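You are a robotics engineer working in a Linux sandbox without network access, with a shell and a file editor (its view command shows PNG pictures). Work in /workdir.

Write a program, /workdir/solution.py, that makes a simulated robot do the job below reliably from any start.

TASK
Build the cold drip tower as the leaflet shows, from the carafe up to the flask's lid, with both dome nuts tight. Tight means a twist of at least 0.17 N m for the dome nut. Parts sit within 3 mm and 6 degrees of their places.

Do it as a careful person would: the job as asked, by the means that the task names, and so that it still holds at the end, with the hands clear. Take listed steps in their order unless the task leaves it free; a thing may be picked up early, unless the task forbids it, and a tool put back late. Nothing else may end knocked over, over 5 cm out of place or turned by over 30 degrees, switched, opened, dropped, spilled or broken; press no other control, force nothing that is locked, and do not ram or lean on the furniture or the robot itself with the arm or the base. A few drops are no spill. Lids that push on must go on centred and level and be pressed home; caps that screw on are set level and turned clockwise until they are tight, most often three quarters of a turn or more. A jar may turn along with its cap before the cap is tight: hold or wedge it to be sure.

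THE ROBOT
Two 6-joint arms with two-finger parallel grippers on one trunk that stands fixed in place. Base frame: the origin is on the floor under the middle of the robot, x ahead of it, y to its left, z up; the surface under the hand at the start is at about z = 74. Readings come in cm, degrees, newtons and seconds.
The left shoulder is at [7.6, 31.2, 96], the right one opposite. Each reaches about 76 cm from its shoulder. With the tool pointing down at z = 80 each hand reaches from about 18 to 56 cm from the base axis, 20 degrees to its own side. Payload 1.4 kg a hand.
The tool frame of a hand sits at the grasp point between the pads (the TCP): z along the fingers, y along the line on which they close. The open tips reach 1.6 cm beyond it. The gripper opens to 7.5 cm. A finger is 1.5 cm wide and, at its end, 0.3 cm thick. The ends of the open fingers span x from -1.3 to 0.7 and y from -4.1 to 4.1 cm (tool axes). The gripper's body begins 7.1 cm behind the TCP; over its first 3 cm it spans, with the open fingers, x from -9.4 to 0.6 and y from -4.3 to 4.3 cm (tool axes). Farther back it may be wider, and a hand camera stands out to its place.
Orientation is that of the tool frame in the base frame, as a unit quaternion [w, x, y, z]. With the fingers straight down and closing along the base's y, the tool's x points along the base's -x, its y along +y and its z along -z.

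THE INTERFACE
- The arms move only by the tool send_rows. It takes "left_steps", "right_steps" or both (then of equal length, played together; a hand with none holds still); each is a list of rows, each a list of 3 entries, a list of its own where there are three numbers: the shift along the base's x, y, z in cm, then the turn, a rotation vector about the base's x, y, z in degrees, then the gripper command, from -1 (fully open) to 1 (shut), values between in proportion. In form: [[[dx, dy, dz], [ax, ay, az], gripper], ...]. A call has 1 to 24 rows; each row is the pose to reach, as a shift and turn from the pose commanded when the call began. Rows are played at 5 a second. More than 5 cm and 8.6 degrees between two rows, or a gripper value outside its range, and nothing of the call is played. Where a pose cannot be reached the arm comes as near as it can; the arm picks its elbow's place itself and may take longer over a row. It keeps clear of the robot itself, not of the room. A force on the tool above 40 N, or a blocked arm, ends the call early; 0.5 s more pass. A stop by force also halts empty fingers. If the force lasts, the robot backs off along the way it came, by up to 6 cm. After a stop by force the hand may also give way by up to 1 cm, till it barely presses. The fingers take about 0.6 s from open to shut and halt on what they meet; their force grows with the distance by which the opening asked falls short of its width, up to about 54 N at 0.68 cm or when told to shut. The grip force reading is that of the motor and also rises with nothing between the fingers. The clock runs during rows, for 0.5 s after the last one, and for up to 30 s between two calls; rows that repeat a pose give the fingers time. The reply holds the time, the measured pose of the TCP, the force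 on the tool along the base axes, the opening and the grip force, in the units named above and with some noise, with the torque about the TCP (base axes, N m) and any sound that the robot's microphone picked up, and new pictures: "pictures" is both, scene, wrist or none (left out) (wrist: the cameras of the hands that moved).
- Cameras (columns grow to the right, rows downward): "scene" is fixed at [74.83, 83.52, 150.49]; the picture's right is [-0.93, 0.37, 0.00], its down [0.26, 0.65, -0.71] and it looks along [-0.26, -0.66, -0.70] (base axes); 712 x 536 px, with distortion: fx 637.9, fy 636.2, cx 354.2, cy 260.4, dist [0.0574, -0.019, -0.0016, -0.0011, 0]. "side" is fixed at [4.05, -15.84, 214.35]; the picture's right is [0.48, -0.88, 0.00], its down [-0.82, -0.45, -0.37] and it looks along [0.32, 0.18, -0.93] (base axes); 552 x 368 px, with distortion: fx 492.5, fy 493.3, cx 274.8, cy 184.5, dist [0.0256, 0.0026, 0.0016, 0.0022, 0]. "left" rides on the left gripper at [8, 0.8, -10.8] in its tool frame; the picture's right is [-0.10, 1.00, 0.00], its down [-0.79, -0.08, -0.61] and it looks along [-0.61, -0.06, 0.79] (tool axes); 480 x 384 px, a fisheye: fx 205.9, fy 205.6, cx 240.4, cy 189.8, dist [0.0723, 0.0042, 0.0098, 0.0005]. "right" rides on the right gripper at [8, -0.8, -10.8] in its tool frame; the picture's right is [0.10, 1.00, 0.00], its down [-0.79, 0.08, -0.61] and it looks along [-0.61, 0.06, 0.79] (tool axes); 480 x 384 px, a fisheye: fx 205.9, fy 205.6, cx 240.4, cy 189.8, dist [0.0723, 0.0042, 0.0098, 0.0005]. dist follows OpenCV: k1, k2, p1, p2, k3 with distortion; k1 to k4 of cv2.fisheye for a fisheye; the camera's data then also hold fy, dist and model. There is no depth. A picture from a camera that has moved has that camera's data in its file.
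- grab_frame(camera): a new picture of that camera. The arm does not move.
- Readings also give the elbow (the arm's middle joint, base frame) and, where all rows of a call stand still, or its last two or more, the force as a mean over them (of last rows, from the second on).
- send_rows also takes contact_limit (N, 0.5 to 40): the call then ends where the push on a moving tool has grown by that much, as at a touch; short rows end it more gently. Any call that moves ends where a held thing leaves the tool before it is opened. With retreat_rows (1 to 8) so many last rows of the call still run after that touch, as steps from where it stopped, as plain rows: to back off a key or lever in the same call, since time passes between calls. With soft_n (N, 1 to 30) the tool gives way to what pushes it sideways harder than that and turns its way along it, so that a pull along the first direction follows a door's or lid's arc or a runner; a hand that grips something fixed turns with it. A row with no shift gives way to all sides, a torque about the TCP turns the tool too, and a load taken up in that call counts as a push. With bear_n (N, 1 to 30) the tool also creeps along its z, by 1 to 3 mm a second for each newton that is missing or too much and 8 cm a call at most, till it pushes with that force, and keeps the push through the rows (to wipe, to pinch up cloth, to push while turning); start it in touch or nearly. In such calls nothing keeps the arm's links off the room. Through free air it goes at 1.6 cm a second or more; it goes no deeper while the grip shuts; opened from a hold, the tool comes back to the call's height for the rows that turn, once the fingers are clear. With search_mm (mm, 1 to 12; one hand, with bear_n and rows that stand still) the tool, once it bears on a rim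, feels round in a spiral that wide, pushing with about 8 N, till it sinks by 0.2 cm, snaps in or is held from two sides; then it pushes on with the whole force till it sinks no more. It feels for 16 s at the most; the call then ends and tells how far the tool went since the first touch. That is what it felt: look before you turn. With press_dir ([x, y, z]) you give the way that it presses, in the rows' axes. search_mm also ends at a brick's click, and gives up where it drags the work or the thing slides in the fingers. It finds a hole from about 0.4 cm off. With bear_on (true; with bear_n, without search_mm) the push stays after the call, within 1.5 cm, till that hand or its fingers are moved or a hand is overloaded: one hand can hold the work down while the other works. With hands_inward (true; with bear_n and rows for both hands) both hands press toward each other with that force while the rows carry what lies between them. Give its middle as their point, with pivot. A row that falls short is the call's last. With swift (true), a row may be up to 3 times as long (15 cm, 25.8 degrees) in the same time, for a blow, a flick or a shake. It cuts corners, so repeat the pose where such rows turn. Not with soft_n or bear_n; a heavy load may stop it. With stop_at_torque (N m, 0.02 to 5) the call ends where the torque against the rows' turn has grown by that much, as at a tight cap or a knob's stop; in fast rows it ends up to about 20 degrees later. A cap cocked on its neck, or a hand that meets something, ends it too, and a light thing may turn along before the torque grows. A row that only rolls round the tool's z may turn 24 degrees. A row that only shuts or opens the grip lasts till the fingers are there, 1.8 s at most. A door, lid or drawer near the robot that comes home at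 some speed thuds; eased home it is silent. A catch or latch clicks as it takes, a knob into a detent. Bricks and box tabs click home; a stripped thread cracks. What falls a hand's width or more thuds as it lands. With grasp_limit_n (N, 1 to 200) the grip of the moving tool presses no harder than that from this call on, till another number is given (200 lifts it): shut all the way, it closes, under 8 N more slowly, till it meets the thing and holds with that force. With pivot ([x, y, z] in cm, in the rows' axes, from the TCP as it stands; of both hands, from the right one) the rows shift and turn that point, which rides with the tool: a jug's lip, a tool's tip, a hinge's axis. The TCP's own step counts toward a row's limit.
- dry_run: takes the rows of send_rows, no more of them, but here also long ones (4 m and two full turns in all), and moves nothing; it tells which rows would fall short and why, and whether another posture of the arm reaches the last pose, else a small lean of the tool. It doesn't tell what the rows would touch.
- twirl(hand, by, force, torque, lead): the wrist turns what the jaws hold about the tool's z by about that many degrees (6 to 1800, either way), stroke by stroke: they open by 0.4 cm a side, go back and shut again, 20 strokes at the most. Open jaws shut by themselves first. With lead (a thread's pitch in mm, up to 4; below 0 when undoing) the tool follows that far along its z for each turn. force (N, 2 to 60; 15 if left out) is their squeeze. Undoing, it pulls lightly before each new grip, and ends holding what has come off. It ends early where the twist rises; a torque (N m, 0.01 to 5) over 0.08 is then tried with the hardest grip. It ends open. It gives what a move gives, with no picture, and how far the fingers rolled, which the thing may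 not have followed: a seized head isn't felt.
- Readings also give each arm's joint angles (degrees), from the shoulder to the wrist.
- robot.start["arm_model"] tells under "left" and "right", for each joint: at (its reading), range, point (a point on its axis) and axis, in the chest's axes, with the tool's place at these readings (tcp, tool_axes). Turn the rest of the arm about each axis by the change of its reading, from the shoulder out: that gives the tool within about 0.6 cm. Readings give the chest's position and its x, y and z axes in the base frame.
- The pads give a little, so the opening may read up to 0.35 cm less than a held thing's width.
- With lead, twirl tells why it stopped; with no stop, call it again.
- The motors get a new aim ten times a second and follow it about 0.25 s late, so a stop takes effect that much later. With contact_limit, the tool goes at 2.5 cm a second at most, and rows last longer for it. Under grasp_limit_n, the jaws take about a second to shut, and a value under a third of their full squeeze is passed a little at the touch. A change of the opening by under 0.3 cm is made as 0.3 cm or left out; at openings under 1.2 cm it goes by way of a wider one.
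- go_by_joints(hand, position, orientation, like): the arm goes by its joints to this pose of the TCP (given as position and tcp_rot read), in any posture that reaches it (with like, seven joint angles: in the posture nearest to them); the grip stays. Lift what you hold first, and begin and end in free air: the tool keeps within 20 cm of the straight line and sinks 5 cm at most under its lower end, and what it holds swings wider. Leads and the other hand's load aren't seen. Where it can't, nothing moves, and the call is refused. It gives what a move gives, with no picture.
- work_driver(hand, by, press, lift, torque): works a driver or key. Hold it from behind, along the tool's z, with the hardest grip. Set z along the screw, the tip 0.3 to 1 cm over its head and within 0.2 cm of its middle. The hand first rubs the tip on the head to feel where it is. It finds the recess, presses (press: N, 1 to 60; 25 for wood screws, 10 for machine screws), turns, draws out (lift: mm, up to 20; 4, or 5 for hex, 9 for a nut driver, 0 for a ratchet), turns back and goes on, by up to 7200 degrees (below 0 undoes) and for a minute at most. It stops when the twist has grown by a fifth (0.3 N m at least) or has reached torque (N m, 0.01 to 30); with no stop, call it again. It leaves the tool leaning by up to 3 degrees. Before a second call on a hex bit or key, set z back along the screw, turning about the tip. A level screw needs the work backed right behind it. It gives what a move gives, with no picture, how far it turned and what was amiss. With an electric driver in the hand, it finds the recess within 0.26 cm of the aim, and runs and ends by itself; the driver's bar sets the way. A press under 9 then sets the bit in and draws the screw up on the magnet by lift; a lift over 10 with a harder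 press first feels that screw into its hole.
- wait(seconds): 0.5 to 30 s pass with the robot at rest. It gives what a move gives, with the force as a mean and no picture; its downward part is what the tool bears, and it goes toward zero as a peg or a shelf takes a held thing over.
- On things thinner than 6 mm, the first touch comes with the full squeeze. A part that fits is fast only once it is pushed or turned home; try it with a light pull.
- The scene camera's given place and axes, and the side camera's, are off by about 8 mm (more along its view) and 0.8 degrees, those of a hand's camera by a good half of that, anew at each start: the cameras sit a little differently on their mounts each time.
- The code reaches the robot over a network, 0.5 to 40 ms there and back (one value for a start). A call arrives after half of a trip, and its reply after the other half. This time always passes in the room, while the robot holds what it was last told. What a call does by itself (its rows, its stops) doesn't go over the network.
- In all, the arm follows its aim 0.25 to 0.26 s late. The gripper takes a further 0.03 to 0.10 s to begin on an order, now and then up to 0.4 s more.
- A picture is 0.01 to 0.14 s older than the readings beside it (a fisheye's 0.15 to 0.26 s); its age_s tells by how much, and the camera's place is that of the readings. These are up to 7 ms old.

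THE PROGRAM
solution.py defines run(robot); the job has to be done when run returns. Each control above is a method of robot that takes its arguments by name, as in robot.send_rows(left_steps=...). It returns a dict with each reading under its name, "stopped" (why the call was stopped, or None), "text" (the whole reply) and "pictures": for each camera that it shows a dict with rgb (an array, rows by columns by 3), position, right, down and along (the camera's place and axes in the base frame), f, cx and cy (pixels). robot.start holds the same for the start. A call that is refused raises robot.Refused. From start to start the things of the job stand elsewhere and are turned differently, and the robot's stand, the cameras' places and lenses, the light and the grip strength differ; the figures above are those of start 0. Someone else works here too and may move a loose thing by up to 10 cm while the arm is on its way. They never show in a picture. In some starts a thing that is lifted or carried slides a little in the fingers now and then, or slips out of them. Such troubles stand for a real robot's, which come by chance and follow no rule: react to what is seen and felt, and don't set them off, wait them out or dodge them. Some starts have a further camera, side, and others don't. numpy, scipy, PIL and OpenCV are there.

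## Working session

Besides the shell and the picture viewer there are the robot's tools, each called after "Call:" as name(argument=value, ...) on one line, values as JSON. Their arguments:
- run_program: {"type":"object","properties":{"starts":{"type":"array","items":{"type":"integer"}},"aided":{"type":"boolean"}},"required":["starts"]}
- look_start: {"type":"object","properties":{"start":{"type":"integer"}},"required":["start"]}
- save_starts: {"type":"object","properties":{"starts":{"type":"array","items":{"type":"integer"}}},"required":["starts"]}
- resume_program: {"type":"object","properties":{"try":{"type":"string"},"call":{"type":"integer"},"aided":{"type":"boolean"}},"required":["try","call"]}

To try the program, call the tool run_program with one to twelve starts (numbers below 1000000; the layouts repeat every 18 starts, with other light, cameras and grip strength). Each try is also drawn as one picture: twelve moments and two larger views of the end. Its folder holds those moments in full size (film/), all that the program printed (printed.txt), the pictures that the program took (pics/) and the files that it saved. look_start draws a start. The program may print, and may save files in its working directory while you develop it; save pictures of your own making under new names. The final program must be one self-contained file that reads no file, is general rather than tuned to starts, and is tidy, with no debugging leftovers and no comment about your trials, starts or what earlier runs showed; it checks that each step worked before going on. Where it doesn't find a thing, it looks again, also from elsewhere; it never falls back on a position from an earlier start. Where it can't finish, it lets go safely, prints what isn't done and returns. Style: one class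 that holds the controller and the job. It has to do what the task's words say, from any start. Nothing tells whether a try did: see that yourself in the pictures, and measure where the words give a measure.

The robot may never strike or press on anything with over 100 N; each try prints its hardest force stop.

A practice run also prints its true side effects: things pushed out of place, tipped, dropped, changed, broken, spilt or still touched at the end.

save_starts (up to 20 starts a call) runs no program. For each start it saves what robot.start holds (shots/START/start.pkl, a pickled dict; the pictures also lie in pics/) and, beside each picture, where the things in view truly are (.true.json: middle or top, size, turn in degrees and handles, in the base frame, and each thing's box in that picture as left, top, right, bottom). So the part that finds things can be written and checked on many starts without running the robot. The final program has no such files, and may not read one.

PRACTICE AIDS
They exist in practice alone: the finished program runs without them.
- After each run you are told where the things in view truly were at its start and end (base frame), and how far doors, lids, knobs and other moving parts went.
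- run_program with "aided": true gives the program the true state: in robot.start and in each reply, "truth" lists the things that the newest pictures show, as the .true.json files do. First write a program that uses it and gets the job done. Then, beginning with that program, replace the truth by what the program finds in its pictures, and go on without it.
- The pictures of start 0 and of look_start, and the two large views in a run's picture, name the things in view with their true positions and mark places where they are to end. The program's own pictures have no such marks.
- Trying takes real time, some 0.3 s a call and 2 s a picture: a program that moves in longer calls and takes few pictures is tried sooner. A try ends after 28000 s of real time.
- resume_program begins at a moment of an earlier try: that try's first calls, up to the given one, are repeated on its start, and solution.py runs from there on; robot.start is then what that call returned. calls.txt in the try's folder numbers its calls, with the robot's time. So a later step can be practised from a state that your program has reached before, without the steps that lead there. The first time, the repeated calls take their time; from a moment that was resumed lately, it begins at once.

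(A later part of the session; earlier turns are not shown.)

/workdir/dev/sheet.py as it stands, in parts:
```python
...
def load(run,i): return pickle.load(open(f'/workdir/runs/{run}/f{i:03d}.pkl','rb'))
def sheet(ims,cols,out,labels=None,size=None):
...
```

```bash
cd /workdir/dev; cat geo.py shapes.py vision.py
```

```text
import itertools
from types import SimpleNamespace as Record

import cv2
import numpy as np
from scipy.spatial import ConvexHull
from scipy.spatial.transform import Rotation

# ---------------------------------------------------------------- poses (cm, degrees)

UP = np.array([0.0, 0.0, 1.0])


def unit(v):
    v = np.asarray(v, float)
    return v / (np.linalg.norm(v, axis=-1, keepdims=True) + 1e-12)


def norm(v):
    return float(np.linalg.norm(v))


def wrap(angle, period=360.0):
    return (angle + period / 2) % period - period / 2


def turn(rotvec):
    return cv2.Rodrigues(np.radians(np.asarray(rotvec, float)))[0]


def turn_of(matrix):
    return np.degrees(Rotation.from_matrix(matrix).as_rotvec())


def yaw(angle):
    return turn([0, 0, angle])


def heading(v):
    return float(np.degrees(np.arctan2(v[1], v[0])))


def toward(angle):
    return np.array([np.cos(np.radians(angle)), np.sin(np.radians(angle)), 0.0])


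def pose(rotation=None, position=(0, 0, 0)):
    T = np.eye(4)
    if rotation is not None:
        T[:3, :3] = rotation
    T[:3, 3] = position
    return T


def inverse(T):
    return pose(T[:3, :3].T, -T[:3, :3].T @ T[:3, 3])


def apply(T, points):
    return np.asarray(points, float) @ T[:3, :3].T + T[:3, 3]


def shifted(T, shift):
    return pose(T[:3, :3], T[:3, 3] + shift)


def raised(T, height):
    return shifted(T, height * UP)


def twisted(T, twist):
    """T shifted by twist[:3] and turned about its own origin by twist[3:], in base axes."""
    return pose(turn(twist[3:]) @ T[:3, :3], T[:3, 3] + twist[:3])


def twist_between(A, B):
    return np.r_[B[:3, 3] - A[:3, 3], turn_of(B[:3, :3] @ A[:3, :3].T)]


def about(point, rotvec):
    """The motion that turns round a point."""
    R = turn(rotvec)
    return pose(R, np.asarray(point) - R @ point)


def swing(a, b):
    """The shortest rotation vector that takes direction a to direction b."""
    axis = np.cross(a, b)
    return unit(axis) * np.degrees(np.arctan2(norm(axis), np.dot(a, b)))


def lean_of(T):
    return norm(swing(T[:3, 2], UP))


def tool_axes(azimuth, tilt, roll=0.0):
    """Fingers that point down, leaned forward by tilt along the azimuth."""
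    return yaw(azimuth) @ turn([0, -tilt, 0]) @ np.diag([-1.0, 1.0, -1.0]) @ yaw(roll)
from geo import *
from functools import lru_cache
EDGE_NOISE = 0.8
COLOURS = {k: (0, 0, 9, 9, 0, 9) for k in 'walnut brass steel white red beech blue maroon brown glass tray black table'.split()}


def cone(r0, z0, r1, z1, colour, at=(0, 0), kind='cone', crease=False, opaque=True, spacing=1.0):
    return Record(kind=kind, r0=r0, z0=z0, r1=r1, z1=z1, at=np.array(at, float), colour=colour, crease=crease,
                  opaque=opaque and kind == 'cone' and colour != 'glass', middle=np.array([*at, (z0 + z1) / 2]), spacing=spacing)


def bore(r, z, colour, at=(0, 0)):
    return cone(r, z, r, z, colour, at, kind='bore')


def band(r, z0, z1, colour):
    return cone(r, z0, r, z1, colour, kind='band')


def hull(corners, colour=None, lines=(), opaque=True, spacing=1.0):
    corners = np.asarray(corners, float)
    planes = ConvexHull(corners).equations
    planes = planes[np.unique(planes.round(4), axis=0, return_index=True)[1]]
    return Record(kind='hull', planes=planes, colour=colour, lines=lines, opaque=opaque, middle=corners.mean(0), spacing=spacing)


def slab(hx, hy, corner, z0, z1, colour, crease=False, opaque=True, spacing=1.5):
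    arcs = np.radians(np.arange(4)[:, None] * 90 + (np.linspace(0, 90, 4) if corner else np.zeros(1)))
    signs = np.array([[1, 1], [-1, 1], [-1, -1], [1, -1]])[:, None]
    outline = (signs * [hx - corner, hy - corner] + corner * np.stack([np.cos(arcs), np.sin(arcs)], -1)).reshape(-1, 2)
    low, high = (np.c_[outline, np.full(len(outline), z)] for z in (z0, z1))
    lines = [(ring[i - 1], ring[i], crease and ring is high) for ring in (low, high) for i in range(len(outline))]
    lines += [(a, b, False) for a, b in zip(low, high)]
    return hull(np.vstack([low, high]), colour, lines, opaque, spacing)


def lathe(colour, *profile):
    """Stacked cones from (radius, height) points; the last one's top edge shows as a crease."""
    solids = [cone(*a, *b, colour) for a, b in zip(profile, profile[1:]) if b[1] > a[1]]
    return solids


@lru_cache(maxsize=None)
def hand_solids(gap):
    g = gap / 2
    solids = [hull(list(itertools.product((-9.4, 0.9), (-5.0, 5.0), (-20, -5.3))))]
    for s in (-1, 1):
        solids.append(hull([(x, s * (g + y), z) for x, y, z in ((0.6, 0, 1.65), (-0.4, 0, 1.65), (0.6, 0.35, 1.65), (-0.4, 0.35, 1.65),
                    (0.8, 0, -5.5), (0.8, 2.9, -5.5), (0.8, 2.9, -4.4), (-7.5, 0, -4.4), (-7.5, 2.6, -4.4), (-7.5, 0, -5.5))]))
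    return solids


def build_shapes():
    rods = [(x, 0) for x in (-7.8, 7.8)]
    S = {}
    S['base'] = [slab(11, 6.5, 0, 0.0, 2.0, 'walnut', spacing=2)] + [s for at in rods for s in (
        cone(.8, 2.0, .8, 13.6, 'brass', at, spacing=2), cone(.4, 13.6, .4, 27.6, 'steel', at, spacing=2))]
    S['shelf'] = [slab(9.5, 2.9, 1.2, 0, 1.2, 'walnut'), bore(2.1, 1.2, 'walnut')] + [bore(.5, 1.2, 'walnut', at) for at in rods]
    S['trayL'] = [slab(13.6, 15.3, 1.5, 0, .8, 'tray', opaque=False, spacing=3)]
    S['trayR'] = [slab(13.5, 15.0, 1.5, 0, .8, 'tray', opaque=False, spacing=3)]
    S['carafe'] = lathe('glass', (2.9, 0), (2.9, 5.6), (2.0, 7.6)) + [band(2.05, 7.6, 8.6, 'brown')]
    S['beaker'] = lathe('glass', (2.0, 0), (2.0, 1), (2.75, 1), (2.75, 6.3)) + [band(2.8, 6.3, 7.2, 'maroon')]
    S['flask'] = lathe('glass', (1.0, 0), (1.0, 1.8), (2.85, 1.8), (2.85, 8.5)) + [band(2.9, 8.5, 9.5, 'blue')]
    S['collar'] = lathe('white', (1.6, 0), (1.6, .8), (2.5, .8), (2.5, 2.2))
    S['dish'] = lathe('steel', (2.4, 0), (2.4, .7), (2.9, .7), (2.9, 1.7)) + [bore(2.1, 1.7, 'steel')]
    S['filter'] = lathe('white', (2.4, 0), (2.4, .5), (.3, .5), (.3, 3.3), (.7, 3.3), (.7, 4.7))
    S['seal'] = lathe('red', (1.7, 0), (1.7, 1.4), (2.2, 1.4), (2.2, 2.3)) + [bore(1.15, 2.3, 'red')]
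    S['lid'] = lathe('beech', (2.5, 0), (2.5, .9), (2.95, .9), (2.95, 1.6), (.75, 1.6), (.75, 3.1))
    S['valve'] = lathe('brass', (.4, 0), (.4, 1.4), (2.0, 1.4), (2.0, 2.4), (2.5, 2.4), (2.5, 4.0)) + [bore(1.8, 4.0, 'brass')]
    S['nut'] = lathe('brass', (1.2, 0), (1.2, 1.3), (1.0, 1.85), (.55, 2.28))
    S['spacer'] = lathe('brass', (.8, 0), (.8, 10.5))
    return S


SHAPES = build_shapes()


def body(name, T):
    return Record(name=name, T=np.array(T), solids=SHAPES[name])
from geo import *
from shapes import *

# ---------------------------------------------------------------- pictures


def camera_pose(picture):
    u, _, vt = np.linalg.svd(np.array([picture['right'], picture['down'], picture['along']], float).T)
    return pose(u @ vt, picture['position'])


def make_view(picture, tool, mount, gap, cast=(0.0, 0.0)):
    """A hand camera's picture; T is the pose of the tool that carries the camera."""
    rgb = picture['rgb'].astype(np.float32)
    log = np.log(cv2.GaussianBlur(rgb, (0, 0), 0.7) + 6)
    tone = np.dstack([np.log(rgb.mean(2) + 12), log[..., 0] - log[..., 1] - cast[0], log[..., 2] - log[..., 1] - cast[1]])
    inside = cv2.erode((cv2.blur(rgb.max(2), (3, 3)) > 5).astype(np.uint8), np.ones((5, 5), np.uint8))
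    return Record(rgb=rgb, tone=tone.astype(np.float32), inside=inside, T=tool.copy(), mount=mount, gap=gap,
                  f=np.array([picture['f'], picture['fy']]), c=np.array([picture['cx'], picture['cy']]),
                  k=np.asarray(picture['dist'], float))


def eye_of(view):
    return view.T @ view.mount


def pixels(view, points):
    eye = eye_of(view)
    q = (points - eye[:3, 3]) @ eye[:3, :3]
    r = np.hypot(q[..., 0], q[..., 1]) + 1e-9
    t = np.arctan2(r, q[..., 2])
    bent = t * np.polyval(np.r_[view.k[::-1], 1.0], t * t)
    return q[..., :2] * (bent / r)[..., None] * view.f + view.c


def sample(image, uv):
    uv = np.asarray(uv, np.float32)
    return cv2.remap(image, uv[..., 0], uv[..., 1], cv2.INTER_LINEAR, borderMode=cv2.BORDER_REPLICATE)


def in_picture(view, uv, border=3):
    size = np.array(view.rgb.shape[1::-1])
    return np.all((uv > border) & (uv < size - 1 - border), -1) & (np.linalg.norm((uv - view.c) / view.f, axis=-1) < 1.2)


def crosses(solid, eye, ends):
    """Which of the segments from the eye to the ends pass through a convex solid."""
    ray = ends - eye
    if solid.kind == 'hull':
        rate, depth = ray @ solid.planes[:, :3].T, solid.planes[:, :3] @ eye + solid.planes[:, 3]
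        t = -depth / np.where(np.abs(rate) < 1e-9, 1e-9, rate)
        entering = rate < -1e-9
        return np.maximum(np.where(entering, t, 0).max(1), 0) < np.minimum(np.where(entering, 1, t).min(1), 1)
    dz = np.where(np.abs(ray[:, 2]) < 1e-9, 1e-9, ray[:, 2])
    ta, tb = (solid.z0 - eye[2]) / dz, (solid.z1 - eye[2]) / dz
    lo, hi = np.maximum(np.minimum(ta, tb), 0), np.minimum(np.maximum(ta, tb), 1)
    slope = (solid.r1 - solid.r0) / (solid.z1 - solid.z0)
    r, dr, e = solid.r0 + slope * (eye[2] - solid.z0), slope * dz, eye[:2] - solid.at
    a, b, c = (ray[:, :2] ** 2).sum(1) - dr * dr, ray[:, :2] @ e - r * dr, e @ e - r * r
    t = np.stack([lo, hi, np.clip(-b / np.where(np.abs(a) < 1e-9, 1e-9, a), lo, np.maximum(lo, hi))])
    return (lo < hi) & ((a * t * t + 2 * b * t + c).min(0) < 0)


def solid_edges(solid, eye, step):
    """Candidate edges of a solid in its own frame: points, tangents, points within the material, and which are creases."""
    out = []

    def ring(r, z, within, crease, at):
        count = int(np.clip(2 * np.pi * r / step, 12, 72))
        a = (np.arange(count) + 0.5) * 2 * np.pi / count + np.arctan2(*(eye[:2] - at)[::-1])
        radial = np.stack([np.cos(a), np.sin(a), 0 * a], 1)
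        out.append((np.r_[at, z] + r * radial, np.cross(UP, radial), np.r_[at, within[1]] + within[0] * radial, crease))

    def line(a, b, within, crease=False):
        count = max(1, int(round(norm(b - a) / step)))
        points = a + np.outer((np.arange(count) + 0.5) / count, b - a)
        out.append((points, np.tile(unit(b - a), (count, 1)), np.tile(within, (count, 1)), crease))

    if solid.kind == 'hull':
        for a, b, crease in solid.lines:
            line(a, b, solid.middle, crease)
    elif solid.kind == 'bore':
        ring(solid.r0, solid.z0, (solid.r0 + 0.2, solid.z0), True, solid.at)
    else:
        middle = (solid.z0 + solid.z1) / 2
        for r, z in ((solid.r0, solid.z0), (solid.r1, solid.z1)):
            band = solid.kind == 'band'
            ring(r, z, (r, middle) if band else (0, middle), band or (solid.crease and z == solid.z1), solid.at)
        e = eye[:2] - solid.at
        cosine = (solid.r0 + (solid.r1 - solid.r0) * (eye[2] - solid.z0) / (solid.z1 - solid.z0)) / (norm(e) + 1e-9)
        if abs(cosine) < 0.95:
            for side in (-1, 1):
                radial = toward(heading(e) + side * np.degrees(np.arccos(cosine)))
                line(np.r_[solid.at, solid.z0] + solid.r0 * radial, np.r_[solid.at, solid.z1] + solid.r1 * radial,
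                     np.r_[solid.at, middle])
    points, tangents, within = (np.vstack([o[i] for o in out]) for i in range(3))
    return points, tangents, within, np.concatenate([np.full(len(o[0]), o[3]) for o in out])


def hidden(view, points, bodies):
    eye = eye_of(view)[:3, 3]
    ends = points - 0.12 * unit(points - eye)
    blocked = np.zeros(len(points), bool)
    for T, solids in [(b.T, b.solids) for b in bodies] + [(view.T, hand_solids(round(view.gap, 1)))]:
        back = inverse(T)
        local_eye, local_ends = apply(back, eye), apply(back, ends)
        for solid in solids:
            if solid.opaque:
                blocked |= crosses(solid, local_eye, local_ends)
    return blocked


def edges_of(view, body, others=(), spacing=3.0, occlude=True):
    """The edges of a body that a view shows, with their place, outward normal and motion in the picture."""
    eye = apply(inverse(body.T), eye_of(view)[:3, 3])
    found = []
    for solid in body.solids:
        if solid.colour is None:
            continue
        step = spacing * solid.spacing * max(norm(solid.middle - eye), 8.0) / view.f[0]
        points, tangents, within, crease = solid_edges(solid, eye, step)
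        outward = unit(np.cross(points - eye, tangents))
        outward *= np.where(((within - points) * outward).sum(1) > 0, -1, 1)[:, None]
        beside = eye + 3 * (points - eye + outward * np.linalg.norm(points - eye, axis=1)[:, None] * 0.5 / view.f[0])
        keep = np.ones(len(points), bool)
        for other in body.solids:
            if other.kind in ('cone', 'hull') and other.colour == solid.colour:
                keep &= ~crosses(other, eye, beside)
        keep |= crease
        found.append((points[keep], tangents[keep], outward[keep], np.tile(COLOURS[solid.colour], (keep.sum(), 1))))
    points, tangents, outward, colours = (np.vstack([f[i] for f in found]) for i in range(4))
    points, tangents, outward = apply(body.T, points), tangents @ body.T[:3, :3].T, outward @ body.T[:3, :3].T
    uv = pixels(view, points)
    keep = in_picture(view, uv)
    if occlude:
        keep &= ~hidden(view, points, [body] + [o for o in others if o is not body])
    points, tangents, outward, colours, uv = points[keep], tangents[keep], outward[keep], colours[keep], uv[keep]
    rate = np.stack([(pixels(view, points + 0.01 * axis) - uv) * 100 for axis in np.eye(3)], -1)
    normal = unit(np.einsum('nij,nj->ni', rate, tangents)[:, ::-1] * [1, -1])
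    normal *= np.sign(np.einsum('ni,nij,nj->n', normal, rate, outward))[:, None]
    return Record(points=points, uv=uv, normal=normal, rate=rate, colours=colours)


def joined(edge_sets):
    return Record(**{key: np.concatenate([getattr(e, key) for e in edge_sets]) for key in vars(edge_sets[0])})


def twist_rate(edges, origin):
    """How the edges move in the picture per unit of twist about the origin."""
    arm = (edges.points - origin)[:, None, :]
    return np.concatenate([edges.rate, np.radians(np.cross(arm, edges.rate))], -1)


def likeness(tone, colours):
    """How well tones fit materials, given as chroma, its spread, and the range of brightness."""
    miss = ((tone[..., 1:] - colours[..., :2]) / colours[..., 2:4]) ** 2
    light = np.maximum(np.maximum(colours[..., 4] - tone[..., 0], tone[..., 0] - colours[..., 5]), 0) / 0.3
    return 1 / (1 + (0.25 * (miss[..., 0] + miss[..., 1]) + light * light) ** 2)


def edge_score(view, uv, normal, colours, reach):
    inner, outer = sample(view.tone, uv - reach * normal), sample(view.tone, uv + reach * normal)
    step = (inner - outer) ** 2
    contrast = step[..., 0] + 5 * (step[..., 1] + step[..., 2])
    return contrast / (contrast + 0.04) * (0.15 + 0.85 * likeness(inner, colours)) * (1 - 0.4 * likeness(outer, colours))


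def search(view, edges, rate, spread, count=1500):
    """The twist, within about 2.5 spreads, that lays the edges best on the picture."""
    if len(edges.uv) < 6:
        return np.zeros(6)
    pick = np.linspace(0, len(edges.uv) - 1, min(len(edges.uv), 160)).astype(int)
    uv, normal, colours = (a[pick].astype(np.float32) for a in (edges.uv, edges.normal, edges.colours))
    rate = (rate[pick] * spread).astype(np.float32)
    width = float(np.sqrt((rate ** 2).sum((1, 2)).mean()))
    random = np.random.default_rng(0)
    best = np.zeros((1, 6), np.float32)
    for scale, keep in ((1.15, 30), (0.4, 12), (0.16, 5), (0.06, 1)):
        trials = np.repeat(best, count // len(best), 0)
        trials = np.vstack([best, trials + scale * random.standard_normal(trials.shape)]).astype(np.float32)
        moved = uv + (trials @ rate.reshape(-1, 6).T).reshape(len(trials), -1, 2)
        score = edge_score(view, moved, normal, colours, float(np.clip(0.25 * width * scale, 1.5, 3.5)))
        score = (score * in_picture(view, moved)).mean(1) - 0.003 * (trials[:, spread > 0] ** 2).sum(1)
        best = trials[np.argsort(-score)[:keep]]
        count = max(count // 2, 300)
    return best[0] * spread


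def find_edges(view, edges, reach):
    """How far along its normal the picture shows each edge, and how clearly."""
    steps = np.arange(-reach - 1, reach + 1.01, 0.5)
    line = edges.uv[:, None] + steps[:, None] * edges.normal[:, None]
    side = edges.normal[:, None, ::-1] * [0.8, -0.8]
    profile = (sample(view.rgb, line - side) + sample(view.rgb, line) + sample(view.rgb, line + side)) / 3
    slope = profile[:, 2:] - profile[:, :-2]
    grey = slope.mean(2, keepdims=True)
    slope = np.sqrt(grey[..., 0] ** 2 + 4 * ((slope - grey) ** 2).mean(2))
    strength = slope / (0.5 * profile[:, 1:-1].mean(2) + 25)
    middle = steps[2:-2]
    peak = (slope[:, 1:-1] >= slope[:, :-2]) & (slope[:, 1:-1] > slope[:, 2:])
    fits = 0.3 + 0.7 * likeness(sample(view.tone, line[:, 2:-2] - 1.5 * edges.normal[:, None]), edges.colours[:, None])
    clear = strength[:, 1:-1] ** 2 / (strength[:, 1:-1] ** 2 + 0.01) * fits * peak
    index = np.argmax(clear * np.exp(-0.5 * (middle / (0.8 * reach)) ** 2), 1)
    rows = np.arange(len(index))
    a, b, c = (slope[rows, index + i] for i in range(3))
    return middle[index] + 0.25 * np.clip((a - c) / np.minimum(a - 2 * b + c, -1e-6), -1, 1), clear[rows, index]


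def refine(sights, movers, others=(), reaches=(4, 3, 2, 2)):
    """Fits poses to the pictures by least squares.

    sights are (view, body) pairs; movers are (view or body, expected pose, spread of its twist). Gives the share of
    each sight's edges that were found, and the spread of each mover's twist after the fit."""
    slots = {id(m[0]): slice(6 * i, 6 * i + 6) for i, m in enumerate(movers)}
    prior = 1 / np.maximum(np.concatenate([m[2] for m in movers]), 1e-4) ** 2
    for reach in reaches:
        rows, offsets, weights = [], [], []
        for view, body in sights:
            edges = edges_of(view, body, others, occlude=body.name != 'fingers')
            row = np.zeros((len(edges.uv), len(prior)))
            for mover, sign in ((body, 1), (view, -1)):
                if id(mover) in slots:
                    row[:, slots[id(mover)]] = sign * np.einsum('ni,nij->nj', edges.normal, twist_rate(edges, mover.T[:3, 3]))
            offset, clear = find_edges(view, edges, reach) if len(row) else (np.zeros(0), np.zeros(0))
            rows.append(row)
            offsets.append(offset)
            weights.append(clear)
        row, offset, clear = np.vstack(rows), np.concatenate(offsets), np.concatenate(weights)
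        pull = prior * np.concatenate([twist_between(m[0].T, m[1]) for m in movers])
        step = np.zeros(len(prior))
        for width in (reach, reach / 2, reach / 3, max(reach / 4, 0.6)):
            weight = clear / (1 + ((offset - row @ step) / width) ** 2) ** 2 / EDGE_NOISE ** 2
            normal_matrix = (row.T * weight) @ row + np.diag(prior)
            step = np.linalg.solve(normal_matrix, (row.T * weight) @ offset + pull)
        for mover in movers:
            mover[0].T = twisted(mover[0].T, step[slots[id(mover[0])]])
    good = (np.abs(offset - row @ step) < 1.0) & (clear > 0.25)
    parts = np.split(good, np.cumsum([len(o) for o in offsets])[:-1])
    return [p.sum() / max(len(p), 12) for p in parts], np.sqrt(np.diag(np.linalg.inv(normal_matrix))).reshape(-1, 6)
```

```bash
cd /workdir/dev; cat dv.py fitfingers.py kin.py lab.py cam.py sheet.py; cat ../solution.py; ls ../shots/0 ../shots/0/pics; cat ../shots/0/pics/*left.true.json | head -80
```

```text
# dev helpers for vision
import sys,pickle,json,time
sys.path.insert(0,'/workdir/dev')
from vision import *
from sheet import load,sheet,bright
np.set_printoptions(precision=2,suppress=True,linewidth=180)
NAMES={'drip tower base':'base','small carafe':'carafe','drip collar':'collar','tower shelf':'shelf','spacer tube':'spacer','grounds beaker':'beaker','stem filter':'filter','spreader dish':'dish','drip valve':'valve','flask seal':'seal','water flask':'flask','flask lid':'lid','dome nut':'nut'}
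def read_pose(r,h):
    q=r[h+'_tcp_rot']; return pose(Rotation.from_quat([q[1],q[2],q[3],q[0]]).as_matrix(),r[h+'_position'])
def nominal_mount(h):
    s=1 if h=='left' else -1
    R=np.array([[-0.0995*s,0.995,0],[-0.7882,-0.0788*s,-0.6103],[-0.6073,-0.0607*s,0.7922]]).T
    u,_,vt=np.linalg.svd(R); return pose(u@vt,[8,0.8*s,-10.8])
def truth_bodies(truth,maxtilt=1):
    B=[]
    for t in truth:
        b=body(NAMES[t['name']],pose(yaw(t['yaw']),np.array(t['centre'])-[0,0,t['size'][2]/2])); b.tilt=t['tilt']
        if t['tilt']==0: b.T[2,3]=t['foot_top_z'][0]
        B.append(b)
    return B
def frame_view(f,mount=None,cast=(0,0)):
    h=f['cam']; T=read_pose(f['read'],h); M=inverse(T)@camera_pose(f['pic'])
    v=make_view(f['pic'],T,M if mount is None else mount,f['read'][h+'_finger_gap'],cast); v.read=T; v.hand=h; v.given=M
    return v
def start_frames(s):
    d=pickle.load(open(f'/workdir/shots/{s}/start.pkl','rb'))
    tr={}
    for c in ('scene','side','left','right'):
        for t in json.load(open(f'/workdir/shots/{s}/pics/000_{c}.true.json'))['things']: tr[(t['name'],tuple(t['centre']))]=t
    return [dict(cam=h,pic=d['pictures'][h],read=d,truth=list(tr.values())) for h in ('left','right')]
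def overlay(v,bodies,sc=2,gain=None,others=None,crop=None,flip=False):
    g=gain or 150/np.percentile(v.rgb,80)
    im=cv2.resize(np.clip(v.rgb*g,0,255).astype(np.uint8),None,fx=sc,fy=sc,interpolation=cv2.INTER_CUBIC)
    for b in bodies:
        e=edges_of(v,b,bodies if others is None else others,occlude=b.name!='fingers')
        if not len(e.uv): continue
        o,c=find_edges(v,e,2)
        for uv,oo,cc in zip(e.uv,o,c):
            p=np.round(((uv+.5)*sc-.5)*16).astype(int)
            cv2.circle(im,tuple(int(x) for x in p),int(8+2*sc),(0,255,0) if abs(oo)<1 and cc>.25 else (255,0,255),-1,cv2.LINE_AA,4)
    if crop is not None:
        (x,y),r=crop; im=cv2.getRectSubPix(im,(int(2*r*sc),int(2*r*sc)),(float((x+.5)*sc-.5),float((y+.5)*sc-.5)))
    return im[::-1,::-1].copy() if flip else im
def locate_cam(v,B,sp=np.array([.35,.35,.35,3,3,3])):
    T0=v.T.copy()
    e=joined([edges_of(v,b,B) for b in B])
    v.T=twisted(v.T,search(v,e,-twist_rate(e,v.T[:3,3]),sp,4000))
    return refine([(v,b) for b in B],[(v,T0,sp)],B,(5,3,2,2))
from dv import *
from scipy.optimize import least_squares
from scipy.sparse import lil_matrix
groups=[]
for s in range(18):
    for f in start_frames(s): groups.append([f])
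groups.append([load('007_start12',i) for i in (6,7,8,9)])
groups.append([load('005_start6',i) for i in range(24)])
groups.append([load('005_start6',i) for i in range(24,33)])
V=[[frame_view(f,nominal_mount(f['cam'])) for f in g] for g in groups]
print('given mount', np.array([twist_between(g[0].mount,g[0].given) for g in V]).mean(0), np.array([twist_between(g[0].mount,g[0].given) for g in V]).std(0))
ZO=np.array([1.3,0.3,-0.8,-2.0,-3.2,-4.2]); ZI=np.array([1.3,0.3,-0.8,-2.0,-3.0])
p0=np.r_[0.35,0.65,1.0,1.6,2.2,2.7, -0.3,-1.1,-2.2,-3.6,-5.0, 1.62]
def model(p,gap):
    P=[];Tn=[];O=[]
    for s in(-1,1):
        out=np.c_[np.full(6,.6),s*(gap/2+p[:6]),ZO]; inn=np.c_[p[6:11],np.full(5,s*gap/2),ZI]
        for line,o in((out,[0,s,0]),(inn,[0,-s,0])):
            for a,b in zip(line,line[1:]):
                for t in(.125,.375,.625,.875): P.append(a+t*(b-a)); Tn.append(b-a); O.append(o)
        P.append([.5,s*(gap/2+.12),p[11]]); Tn.append([0,1,0]); O.append([0,0,1])
    return np.array(P),unit(np.array(Tn)),np.array(O,float)
def E(v,p,x):
    v.T=np.eye(4); v.mount=twisted(nominal_mount(v.hand),x)
    P,Tn,O=model(p,v.gap); uv=pixels(v,P); n=unit((pixels(v,P+.01*Tn)-uv)[:,::-1]*[1,-1]); n*=np.sign((n*(pixels(v,P+.01*O)-uv)).sum(1))[:,None]
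    rate=np.stack([(pixels(v,P+.01*a)-uv)*100 for a in np.eye(3)],-1)
    return Record(points=P,uv=uv,normal=n,rate=rate,colours=np.tile([0,0,9,9,0,3.9],(len(P),1)))
X=np.zeros((len(V),6)); p=p0.copy(); sg=np.array([.27,.27,.27,.27,.27,.27])
for k,g in enumerate(V):
    e=E(g[0],p,X[k]); X[k]=search(g[0],e,-twist_rate(e,g[0].mount[:3,3]),sg)
for it,reach in enumerate((6,4,3,2,2)):
    M=[]
    for k,g in enumerate(V):
        for v in g:
            e=E(v,p,X[k]); o,c=find_edges(v,e,reach); M.append((k,v,e.uv+o[:,None]*e.normal,e.normal,c))
    def res(z):
        q=z[:len(p)]; Y=z[len(p):].reshape(-1,6); r=[]
        for k,v,t,n,c in M:
            v.mount=twisted(nominal_mount(v.hand),Y[k]); r.append(((pixels(v,model(q,v.gap)[0])-t)*n).sum(1)*np.sqrt(c)/.5/(1 if len(V[k])<5 else 1.5))
        return np.r_[np.concatenate(r),(Y/sg).ravel()*.5,(q-p0)/2]
    N=len(M[0][2]); S=lil_matrix((N*len(M)+X.size+len(p),len(p)+X.size))
    for i,m in enumerate(M): S[i*N:(i+1)*N,:len(p)]=1; S[i*N:(i+1)*N,len(p)+6*m[0]:len(p)+6*m[0]+6]=1
    for j in range(X.size): S[N*len(M)+j,len(p)+j]=1
    for j in range(len(p)): S[N*len(M)+X.size+j,j]=1
    r=least_squares(res,np.r_[p,X.ravel()],jac_sparsity=S,loss='cauchy',f_scale=1.5,max_nfev=15)
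    p=r.x[:len(p)]; X=r.x[len(p):].reshape(-1,6); print(p,np.median(np.abs(r.fun[:N*len(M)]))*.5)
print(X[0:36:2].mean(0),X[1:36:2].mean(0),X.std(0)); print(X[[0,1,24,36,12,37,13,38]])
ims=[]
for k,j in((0,0),(5,0),(36,2),(37,2)):
    v=V[k][j]; e=E(v,p,X[k]); im=cv2.resize((255*(v.rgb/255)**.6).astype(np.uint8),None,fx=3,fy=3,interpolation=cv2.INTER_CUBIC)
    for u in e.uv: cv2.circle(im,tuple(int(a) for a in np.round(((u+.5)*3-.5)*16)),16,(0,255,0),-1,cv2.LINE_AA,4)
    ims.append(im[450:900,330:1200])
sheet(ims,2,'/workdir/v/s.png')
import numpy as np
from scipy.spatial.transform import Rotation as Rot

def unit(v):
    v=np.asarray(v,float); return v/np.linalg.norm(v)
def rotv(v): return Rot.from_rotvec(np.asarray(v,float)).as_matrix()
def logR(R): return Rot.from_matrix(R).as_rotvec()
def Rz(a): return rotv([0,0,np.radians(a)])
def Ry(a): return rotv([0,np.radians(a),0])
def Rx(a): return rotv([np.radians(a),0,0])
def pose(R=None,p=(0,0,0)):
    T=np.eye(4); T[:3,:3]=np.eye(3) if R is None else R; T[:3,3]=p; return T
def inv(T): return pose(T[:3,:3].T,-T[:3,:3].T@T[:3,3])
def app(T,P): return np.asarray(P,float)@T[:3,:3].T+T[:3,3]
def quatR(q): return Rot.from_quat([q[1],q[2],q[3],q[0]]).as_matrix()
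DOWN=np.diag([-1.,1,-1])
def toolR(az,tilt,roll=0):
    """fingers lean forward by tilt along azimuth az"""
    return Rz(az)@Ry(-tilt)@DOWN@Rz(roll)
def read_pose(r,h): return pose(quatR(r[h+'_tcp_rot']),r[h+'_position'])
def cam_pose(p):
    R=np.array([p['right'],p['down'],p['along']],float).T
    u,_,vt=np.linalg.svd(R); return pose(u@vt,p['position'])

A0,L1,L2,BEND,L3,L4,OFF=2.0,26.4,25.23,13.76,7.41,16.65,4.4
SH={'left':np.array([6,30,96.]),'right':np.array([6,-30,96.])}
LIM={'left':np.array([[-173,148],[-88,118],[2,175],[-88,88],[-88,88],[-118,118]],float),
     'right':np.array([[-148,173],[-88,118],[2,175],[-88,88],[-88,88],[-118,118]],float)}
def canon(h,j):
    j=np.asarray(j,float); s=-1 if h=='left' else 1
    return np.array([s*j[0],j[1],j[3],j[4],-s*(j[5]-90),s*j[6]])
def fk(h,q,links=False):
    R1=Rz(q[0]); p2=SH[h]+R1@[A0,0,0]
    p3=p2+R1@Ry(q[1])@[0,0,L1]
    p4=p3+R1@Ry(q[1]+q[2]-BEND)@[0,0,L2]
    R4=R1@Ry(q[1]+q[2]+q[3])
    p5=p4+R4@[0,0,L3]
    R=R4@Rx(-q[4])@Rz(q[5])
    T=pose(R,p5+R@[OFF,0,L4])
    return (T,[p2,p3,p4,p5]) if links else T
def ik(h,T):
    R=T[:3,:3]; p5=T[:3,3]-R@[OFF,0,L4]-SH[h]
    q1=np.degrees(np.arctan2(p5[1],p5[0]))
    M=Rz(-q1)@R; z=M[:,2]
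    q5=np.degrees(np.arcsin(np.clip(z[1],-1,1)))
    pitch=np.degrees(np.arctan2(z[0],z[2]))%360
    N=(Ry(pitch)@Rx(-q5)).T@M
    q6=np.degrees(np.arctan2(N[1,0],N[0,0]))
    r=np.hypot(p5[0],p5[1])-A0-L3*np.sin(np.radians(pitch)); u=p5[2]-L3*np.cos(np.radians(pitch))
    d=np.hypot(r,u); c=(d*d-L1*L1-L2*L2)/(2*L1*L2)
    if abs(c)>1: return None
    e=np.arccos(c)
    q2=np.degrees(np.arctan2(r,u)-np.arctan2(L2*np.sin(e),L1+L2*np.cos(e)))
    q3=np.degrees(e)+BEND
    return np.array([q1,q2,q3,pitch-q2-q3,q5,q6])
def margin(h,T):
    q=ik(h,T)
    if q is None: return -99
    return min((q-LIM[h][:,0]).min(),(LIM[h][:,1]-q).min(),q[2]-BEND-5)
import sys, pickle, time
import numpy as np
from kin import *
np.set_printoptions(precision=2,suppress=True,linewidth=170)
class Lab:
    def __init__(s,robot):
        s.robot=robot; s.r=robot.start; s.n=0
        s.cmd={h:read_pose(s.r,h) for h in ('left','right')}
        s.grip={h:(-1 if s.r[h+'_finger_gap']>7.2 else 1) for h in s.cmd}
        s.truth=s.r.get('truth'); s.log=[]
    def T(s,h): return read_pose(s.r,h)
    def rows(s,h,poses,**kw):
        for i in range(0,len(poses),24):
            C=s.cmd[h]; ch=poses[i:i+24]
            rows=[[(T[:3,3]-C[:3,3]).tolist(),np.degrees(logR(T[:3,:3]@C[:3,:3].T)).tolist(),float(s.grip[h])] for T in ch]
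            s.r=s.robot.send_rows(**{h+'_steps':rows},**kw)
            s.cmd[h]=ch[-1]
            if s.r['stopped']:
                print('STOP',s.r['stopped']); s.cmd[h]=s.T(h); break
        return s.r
    def line(s,A,B,v=3.,w=6.):
        rv=logR(B[:3,:3]@A[:3,:3].T); d=B[:3,3]-A[:3,3]
        n=max(1,int(np.ceil(max(np.linalg.norm(d)/v,np.degrees(np.linalg.norm(rv))/w))))
        return [pose(rotv(rv*k/n)@A[:3,:3],A[:3,3]+d*k/n) for k in range(1,n+1)]
    def go(s,h,*Ts,v=3.,w=6.,hold=0,**kw):
        P=[];A=s.cmd[h]
        for B in Ts: P+=s.line(A,B,v,w); A=B
        m=min(margin(h,T) for T in P)
        if m<0: print('MARGIN',m)
        return s.rows(h,P+[P[-1]]*hold,**kw)
    def err(s,h,T):
        M=s.T(h); return T[:3,3]-M[:3,3],np.degrees(logR(T[:3,:3]@M[:3,:3].T))
    def settle(s,h,T,n=2):
        for i in range(n):
            d,a=s.err(h,T); C=s.cmd[h]
            s.go(h,pose(rotv(np.radians(a))@C[:3,:3],C[:3,3]+d))
    def hand(s,h,g,**kw):
        s.grip[h]=g; return s.rows(h,[s.cmd[h]],**kw)
    def shot(s,cam,tag=''):
        f=s.robot.grab_frame(camera=cam); s.truth=f.get('truth')
        rec=dict(cam=cam,tag=tag,pic=f['pictures'][cam],truth=f.get('truth'),read={k:v for k,v in s.r.items() if k not in('pictures','text','truth')},cmd={h:T.copy() for h,T in s.cmd.items()})
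        pickle.dump(rec,open(f'f{s.n:03d}.pkl','wb')); s.n+=1
        return rec
    def thing(s,name,k=0,truth=None):
        return [t for t in (truth or s.truth) if t['name']==name][k]
    def F(s,h): return np.array(s.r[h+'_contact_force']),np.array(s.r[h+'_torque'])
def az(h,p): return np.degrees(np.arctan2(p[1]-SH[h][1],p[0]-SH[h][0]))
def at(h,p,tilt,daz=0,roll=0): return pose(toolR(az(h,p)+daz,tilt,roll),p)
import numpy as np, cv2
from kin import *
class Cam:
    def __init__(s,pic,T=None):
        s.rgb=pic['rgb']; s.T=cam_pose(pic) if T is None else T
        s.f=np.array([pic['f'],pic.get('fy',pic['f'])]); s.c=np.array([pic['cx'],pic['cy']])
        s.k=np.array(pic.get('dist',np.zeros(5)),float); s.fish=pic.get('model')=='fisheye'
    def pc(s,Q):
        if s.fish:
            r=np.hypot(Q[...,0],Q[...,1])+1e-12; t=np.arctan2(r,Q[...,2]); t2=t*t; k=s.k
            d=t*(1+t2*(k[0]+t2*(k[1]+t2*(k[2]+t2*k[3]))))
            return Q[...,:2]*(d/r)[...,None]*s.f+s.c
        z=np.maximum(Q[...,2],1e-6); x=Q[...,0]/z; y=Q[...,1]/z; r2=x*x+y*y; k=s.k
        g=1+r2*(k[0]+r2*(k[1]+r2*k[4]))
        return np.stack([x*g+2*k[2]*x*y+k[3]*(r2+2*x*x),y*g+k[2]*(r2+2*y*y)+2*k[3]*x*y],-1)*s.f+s.c
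    def px(s,P,T=None):
        T=s.T if T is None else T
        return s.pc((np.asarray(P,float)-T[:3,3])@T[:3,:3])
    def ray(s,uv):
        m=(np.asarray(uv,float)-s.c)/s.f
        if s.fish:
            d=np.linalg.norm(m,axis=-1)+1e-12; t=d.copy(); k=s.k
            for i in range(20):
                t2=t*t; t=d/(1+t2*(k[0]+t2*(k[1]+t2*(k[2]+t2*k[3]))))*0.5+t*0.5
            Q=np.concatenate([m*(np.sin(t)/d)[...,None],np.cos(t)[...,None]],-1)
        else:
            x=cv2.undistortPoints(m.reshape(-1,1,2),np.eye(3),s.k).reshape(m.shape)
            Q=np.concatenate([x,np.ones(x.shape[:-1]+(1,))],-1); Q/=np.linalg.norm(Q,axis=-1,keepdims=True)
        return Q@s.T[:3,:3].T
    def sample(s,P,img=None):
        uv=s.px(P).astype(np.float32)
        return cv2.remap(s.rgb if img is None else img,uv[...,0],uv[...,1],cv2.INTER_CUBIC)
    def patch(s,centre,half,n,up=(0,0,1)):
        """upright pinhole view of a point; returns image and a function world->patch px"""
        c=np.asarray(centre,float); d=c-s.T[:3,3]; D=np.linalg.norm(d); d/=D
        r=unit(np.cross(d,up)); dn=np.cross(d,r)
        g=(np.arange(n)-(n-1)/2)*2*half/n
        P=c+g[None,:,None]*r+g[:,None,None]*dn
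        def to(W):
            Q=np.asarray(W,float)-s.T[:3,3]
            return np.stack([Q@r,Q@dn],-1)/(Q@d)[...,None]*D*n/(2*half)+(n-1)/2
        return s.sample(P),to
def circle(c,r,n=60):
    a=np.linspace(0,2*np.pi,n,endpoint=False); return np.asarray(c,float)+np.stack([r*np.cos(a),r*np.sin(a),0*a],-1)
def poly(im,uv,col,closed=True,sc=1):
    cv2.polylines(im,[np.round(((uv+.5)*sc-.5)*16).astype(np.int32)],closed,col,1,cv2.LINE_AA,4)
def seg(a,b,n=20): return np.linspace(a,b,n)
def draw_truth(cam,truth,sc=2,g=1.3):
    im=cv2.resize(np.clip(cam.rgb*float(g),0,255).astype(np.uint8),None,fx=sc,fy=sc,interpolation=cv2.INTER_CUBIC)
    for t in truth:
        c=np.array(t['centre']); sx,sy,sz=t['size']; T=pose(Rz(t['yaw']),c)
        if t['name'] in('drip tower base','tower shelf'):
            z=-sz/2 if 'base' in t['name'] else sz/2
            K=np.array([[1,1],[1,-1],[-1,-1],[-1,1]])*[sx/2,sy/2]
            poly(im,cam.px(app(T,np.vstack([seg([*K[i],z],[*K[(i+1)%4],z]) for i in range(4)]))),(0,255,0),sc=sc)
            if 'base' in t['name']:
                for x in(-7.5,7.5): poly(im,cam.px(app(T,seg([x,0,-sz/2],[x,0,sz/2]))),(0,255,0),False,sc=sc)
        else: poly(im,cam.px(circle(c+[0,0,sz/2],sx/2)),(0,255,0),sc=sc)
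    return im
import sys,pickle,cv2,numpy as np
def load(run,i): return pickle.load(open(f'/workdir/runs/{run}/f{i:03d}.pkl','rb'))
def sheet(ims,cols,out,labels=None,size=None):
    if size is None: size=(ims[0].shape[1],ims[0].shape[0])
    T=[]
    for k,im in enumerate(ims):
        im=cv2.resize(im,size,interpolation=cv2.INTER_CUBIC if im.shape[1]<size[0] else cv2.INTER_AREA).copy()
        if labels: cv2.putText(im,str(labels[k]),(5,20),0,0.6,(255,255,0),2)
        T.append(im)
    while len(T)%cols: T.append(np.zeros_like(T[0]))
    cv2.imwrite(out,np.vstack([np.hstack(T[i:i+cols]) for i in range(0,len(T),cols)])[:,:,::-1])
def bright(im,g=1.5): return np.clip(im.astype(float)*g,0,255).astype(np.uint8)
if __name__=='__main__':
    run=sys.argv[1]; idx=eval(sys.argv[2]); cols=int(sys.argv[3]); sc=float(sys.argv[4]) if len(sys.argv)>4 else 1
    ims=[load(run,i)['pic']['rgb'] for i in idx]
    sheet([bright(i,1.3) for i in ims],cols,'/workdir/v/s.png',list(idx),(int(480*sc),int(384*sc)))
import sys; sys.path.insert(0,'/workdir/dev')
from lab import *
def run(robot):
    L=Lab(robot); h='left'
    p=[70,36,104]
    L.go(h,pose(toolR(10,30),[40,42,108]),pose(toolR(0,75),p),hold=2); L.shot('scene')
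    L.hand(h,1); L.shot('scene'); L.hand(h,-1)
    L.go(h,pose(toolR(0,75,90),p),hold=2); L.shot('scene'); L.shot(h)
    L.go(h,pose(toolR(0,75,0),p),pose(toolR(0,75,-90),p),hold=2); L.shot('scene'); L.shot(h)
    L.go(h,pose(toolR(0,75,0),p),pose(toolR(0,25),[56,36,92]),hold=2)
    for g in (-1,-.5,0,.5,1):
        L.hand(h,g); L.robot.wait(seconds=.5); L.shot(h); print(L.n-1,L.r[h+'_finger_gap'])
../shots/0:
pics
start.pkl

../shots/0/pics:
000_left.json
000_left.png
000_left.true.json
000_right.json
000_right.png
000_right.true.json
000_scene.json
000_scene.png
000_scene.true.json
000_side.json
000_side.png
000_side.true.json
{"time_s": 0.0, "things": [{"name": "drip tower base", "centre": [52.6, 10.1, 87.8], "size": [22.0, 13.0, 27.6], "yaw": -18.0, "tilt": 0, "foot_top_z": [74.0, 101.6], "box": [51, 197, 154, 345]}, {"name": "small carafe", "centre": [56.6, 52.0, 78.7], "size": [5.8, 5.8, 8.6], "yaw": -83.0, "tilt": 0, "foot_top_z": [74.4, 83.0], "box": [259, 210, 286, 249]}, {"name": "drip collar", "centre": [48.2, 51.8, 75.5], "size": [5.0, 5.0, 2.2], "yaw": 81.0, "tilt": 0, "foot_top_z": [74.4, 76.6], "box": [257, 186, 279, 206]}, {"name": "tower shelf", "centre": [60.3, -12.4, 76.1], "size": [19.0, 5.8, 1.2], "yaw": 69.0, "tilt": 4, "foot_top_z": [75.0, 77.1], "box": [55, 244, 108, 263]}, {"name": "tower shelf", "centre": [49.7, -18.9, 76.2], "size": [19.0, 5.8, 1.2], "yaw": -89.0, "tilt": 0, "foot_top_z": [75.6, 76.8], "box": [27, 222, 72, 249]}, {"name": "spacer tube", "centre": [42.2, -9.0, 79.6], "size": [1.6, 1.5, 10.5], "yaw": -89.0, "tilt": 0, "foot_top_z": [74.4, 84.9], "box": [30, 209, 58, 245]}, {"name": "spacer tube", "centre": [42.7, -29.0, 79.6], "size": [1.6, 1.5, 10.5], "yaw": -89.0, "tilt": 0, "foot_top_z": [74.4, 84.9], "box": [-2, 217, 24, 251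]}, {"name": "grounds beaker", "centre": [57.6, 43.6, 78.0], "size": [5.6, 5.6, 7.2], "yaw": -83.0, "tilt": 0, "foot_top_z": [74.4, 81.6], "box": [229, 219, 252, 253]}, {"name": "stem filter", "centre": [48.2, 42.4, 76.7], "size": [4.8, 4.8, 4.7], "yaw": -83.0, "tilt": 0, "foot_top_z": [74.4, 79.1], "box": [217, 192, 237, 216]}, {"name": "spreader dish", "centre": [49.2, 34.0, 75.2], "size": [5.8, 5.8, 1.7], "yaw": -83.0, "tilt": 0, "foot_top_z": [74.4, 76.1], "box": [192, 201, 205, 221]}, {"name": "drip valve", "centre": [41.0, -19.1, 76.4], "size": [5.0, 5.0, 4.0], "yaw": -89.0, "tilt": 0, "foot_top_z": [74.4, 78.4], "box": [19, 211, 36, 229]}, {"name": "flask seal", "centre": [38.2, 45.8, 75.5], "size": [4.4, 4.4, 2.3], "yaw": -83.0, "tilt": 0, "foot_top_z": [74.4, 76.7], "box": [221, 153, 244, 176]}, {"name": "water flask", "centre": [58.6, 35.1, 79.1], "size": [5.8, 5.8, 9.5], "yaw": -83.0, "tilt": 0, "foot_top_z": [74.4, 83.9], "box": [195, 231, 220, 267]}, {"name": "flask lid", "centre": [39.3, 36.8, 75.9], "size": [5.9, 5.9, 3.1], "yaw": -83.0, "tilt": 0, "foot_top_z": [74.4, 77.5], "box": [177, 163, 206, 187]}, {"name": "dome nut", "centre": [36.6, -11.7, 75.6], "size": [2.4, 2.4, 2.4], "yaw": 91.0, "tilt": 0, "foot_top_z": [74.4, 76.8], "box": [30, 197, 40, 207]}, {"name": "dome nut", "centre": [37.0, -26.7, 75.6], "size": [2.4, 2.4, 2.4], "yaw": 91.0, "tilt": 0, "foot_top_z": [74.4, 76.8], "box": [6, 205, 16, 214]}]}
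```

View /workdir/start0/pics/000_scene.png

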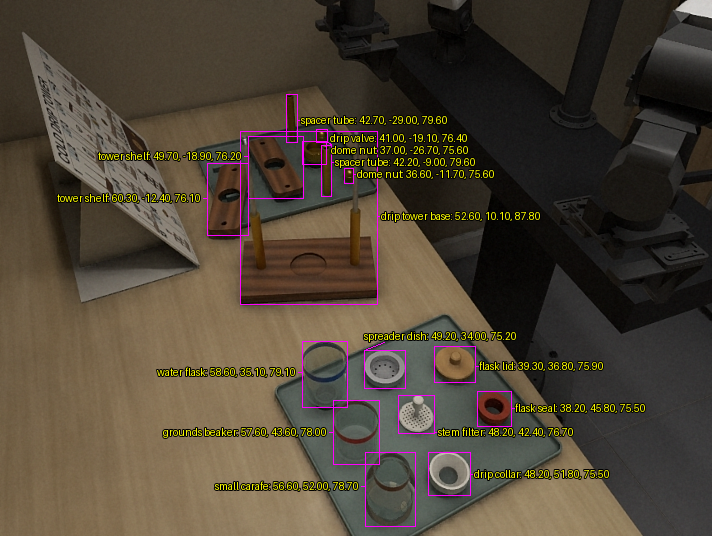

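View /workdir/start0/pics/000_left.png

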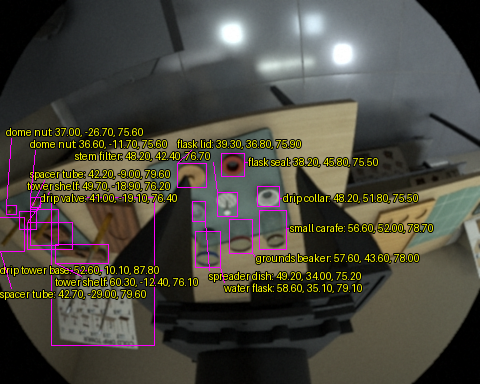

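```bash
cd /workdir/dev; cat > /tmp/z.py <<'E'
import sys; sys.path.insert(0,'/workdir/dev')
from dv import *
ims=[]
for i in (6,8,9):
    f=load('007_start12',i); im=f['pic']['rgb']
    print(f['read']['left_finger_gap'])
    c=im[140:300,140:340]
    c=cv2.resize((255*(c/255)**.45).astype(np.uint8),None,fx=4,fy=4,interpolation=cv2.INTER_CUBIC)
    ims.append(c)
f=load('005_start6',4); c=f['pic']['rgb'][140:300,140:340]
ims.append(cv2.resize((255*(c/255)**.45).astype(np.uint8),None,fx=4,fy=4,interpolation=cv2.INTER_CUBIC))
sheet(ims,2,'/workdir/v/s.png')
E
python3 /tmp/z.py
```

```text
7.49
3.8
1.9
```

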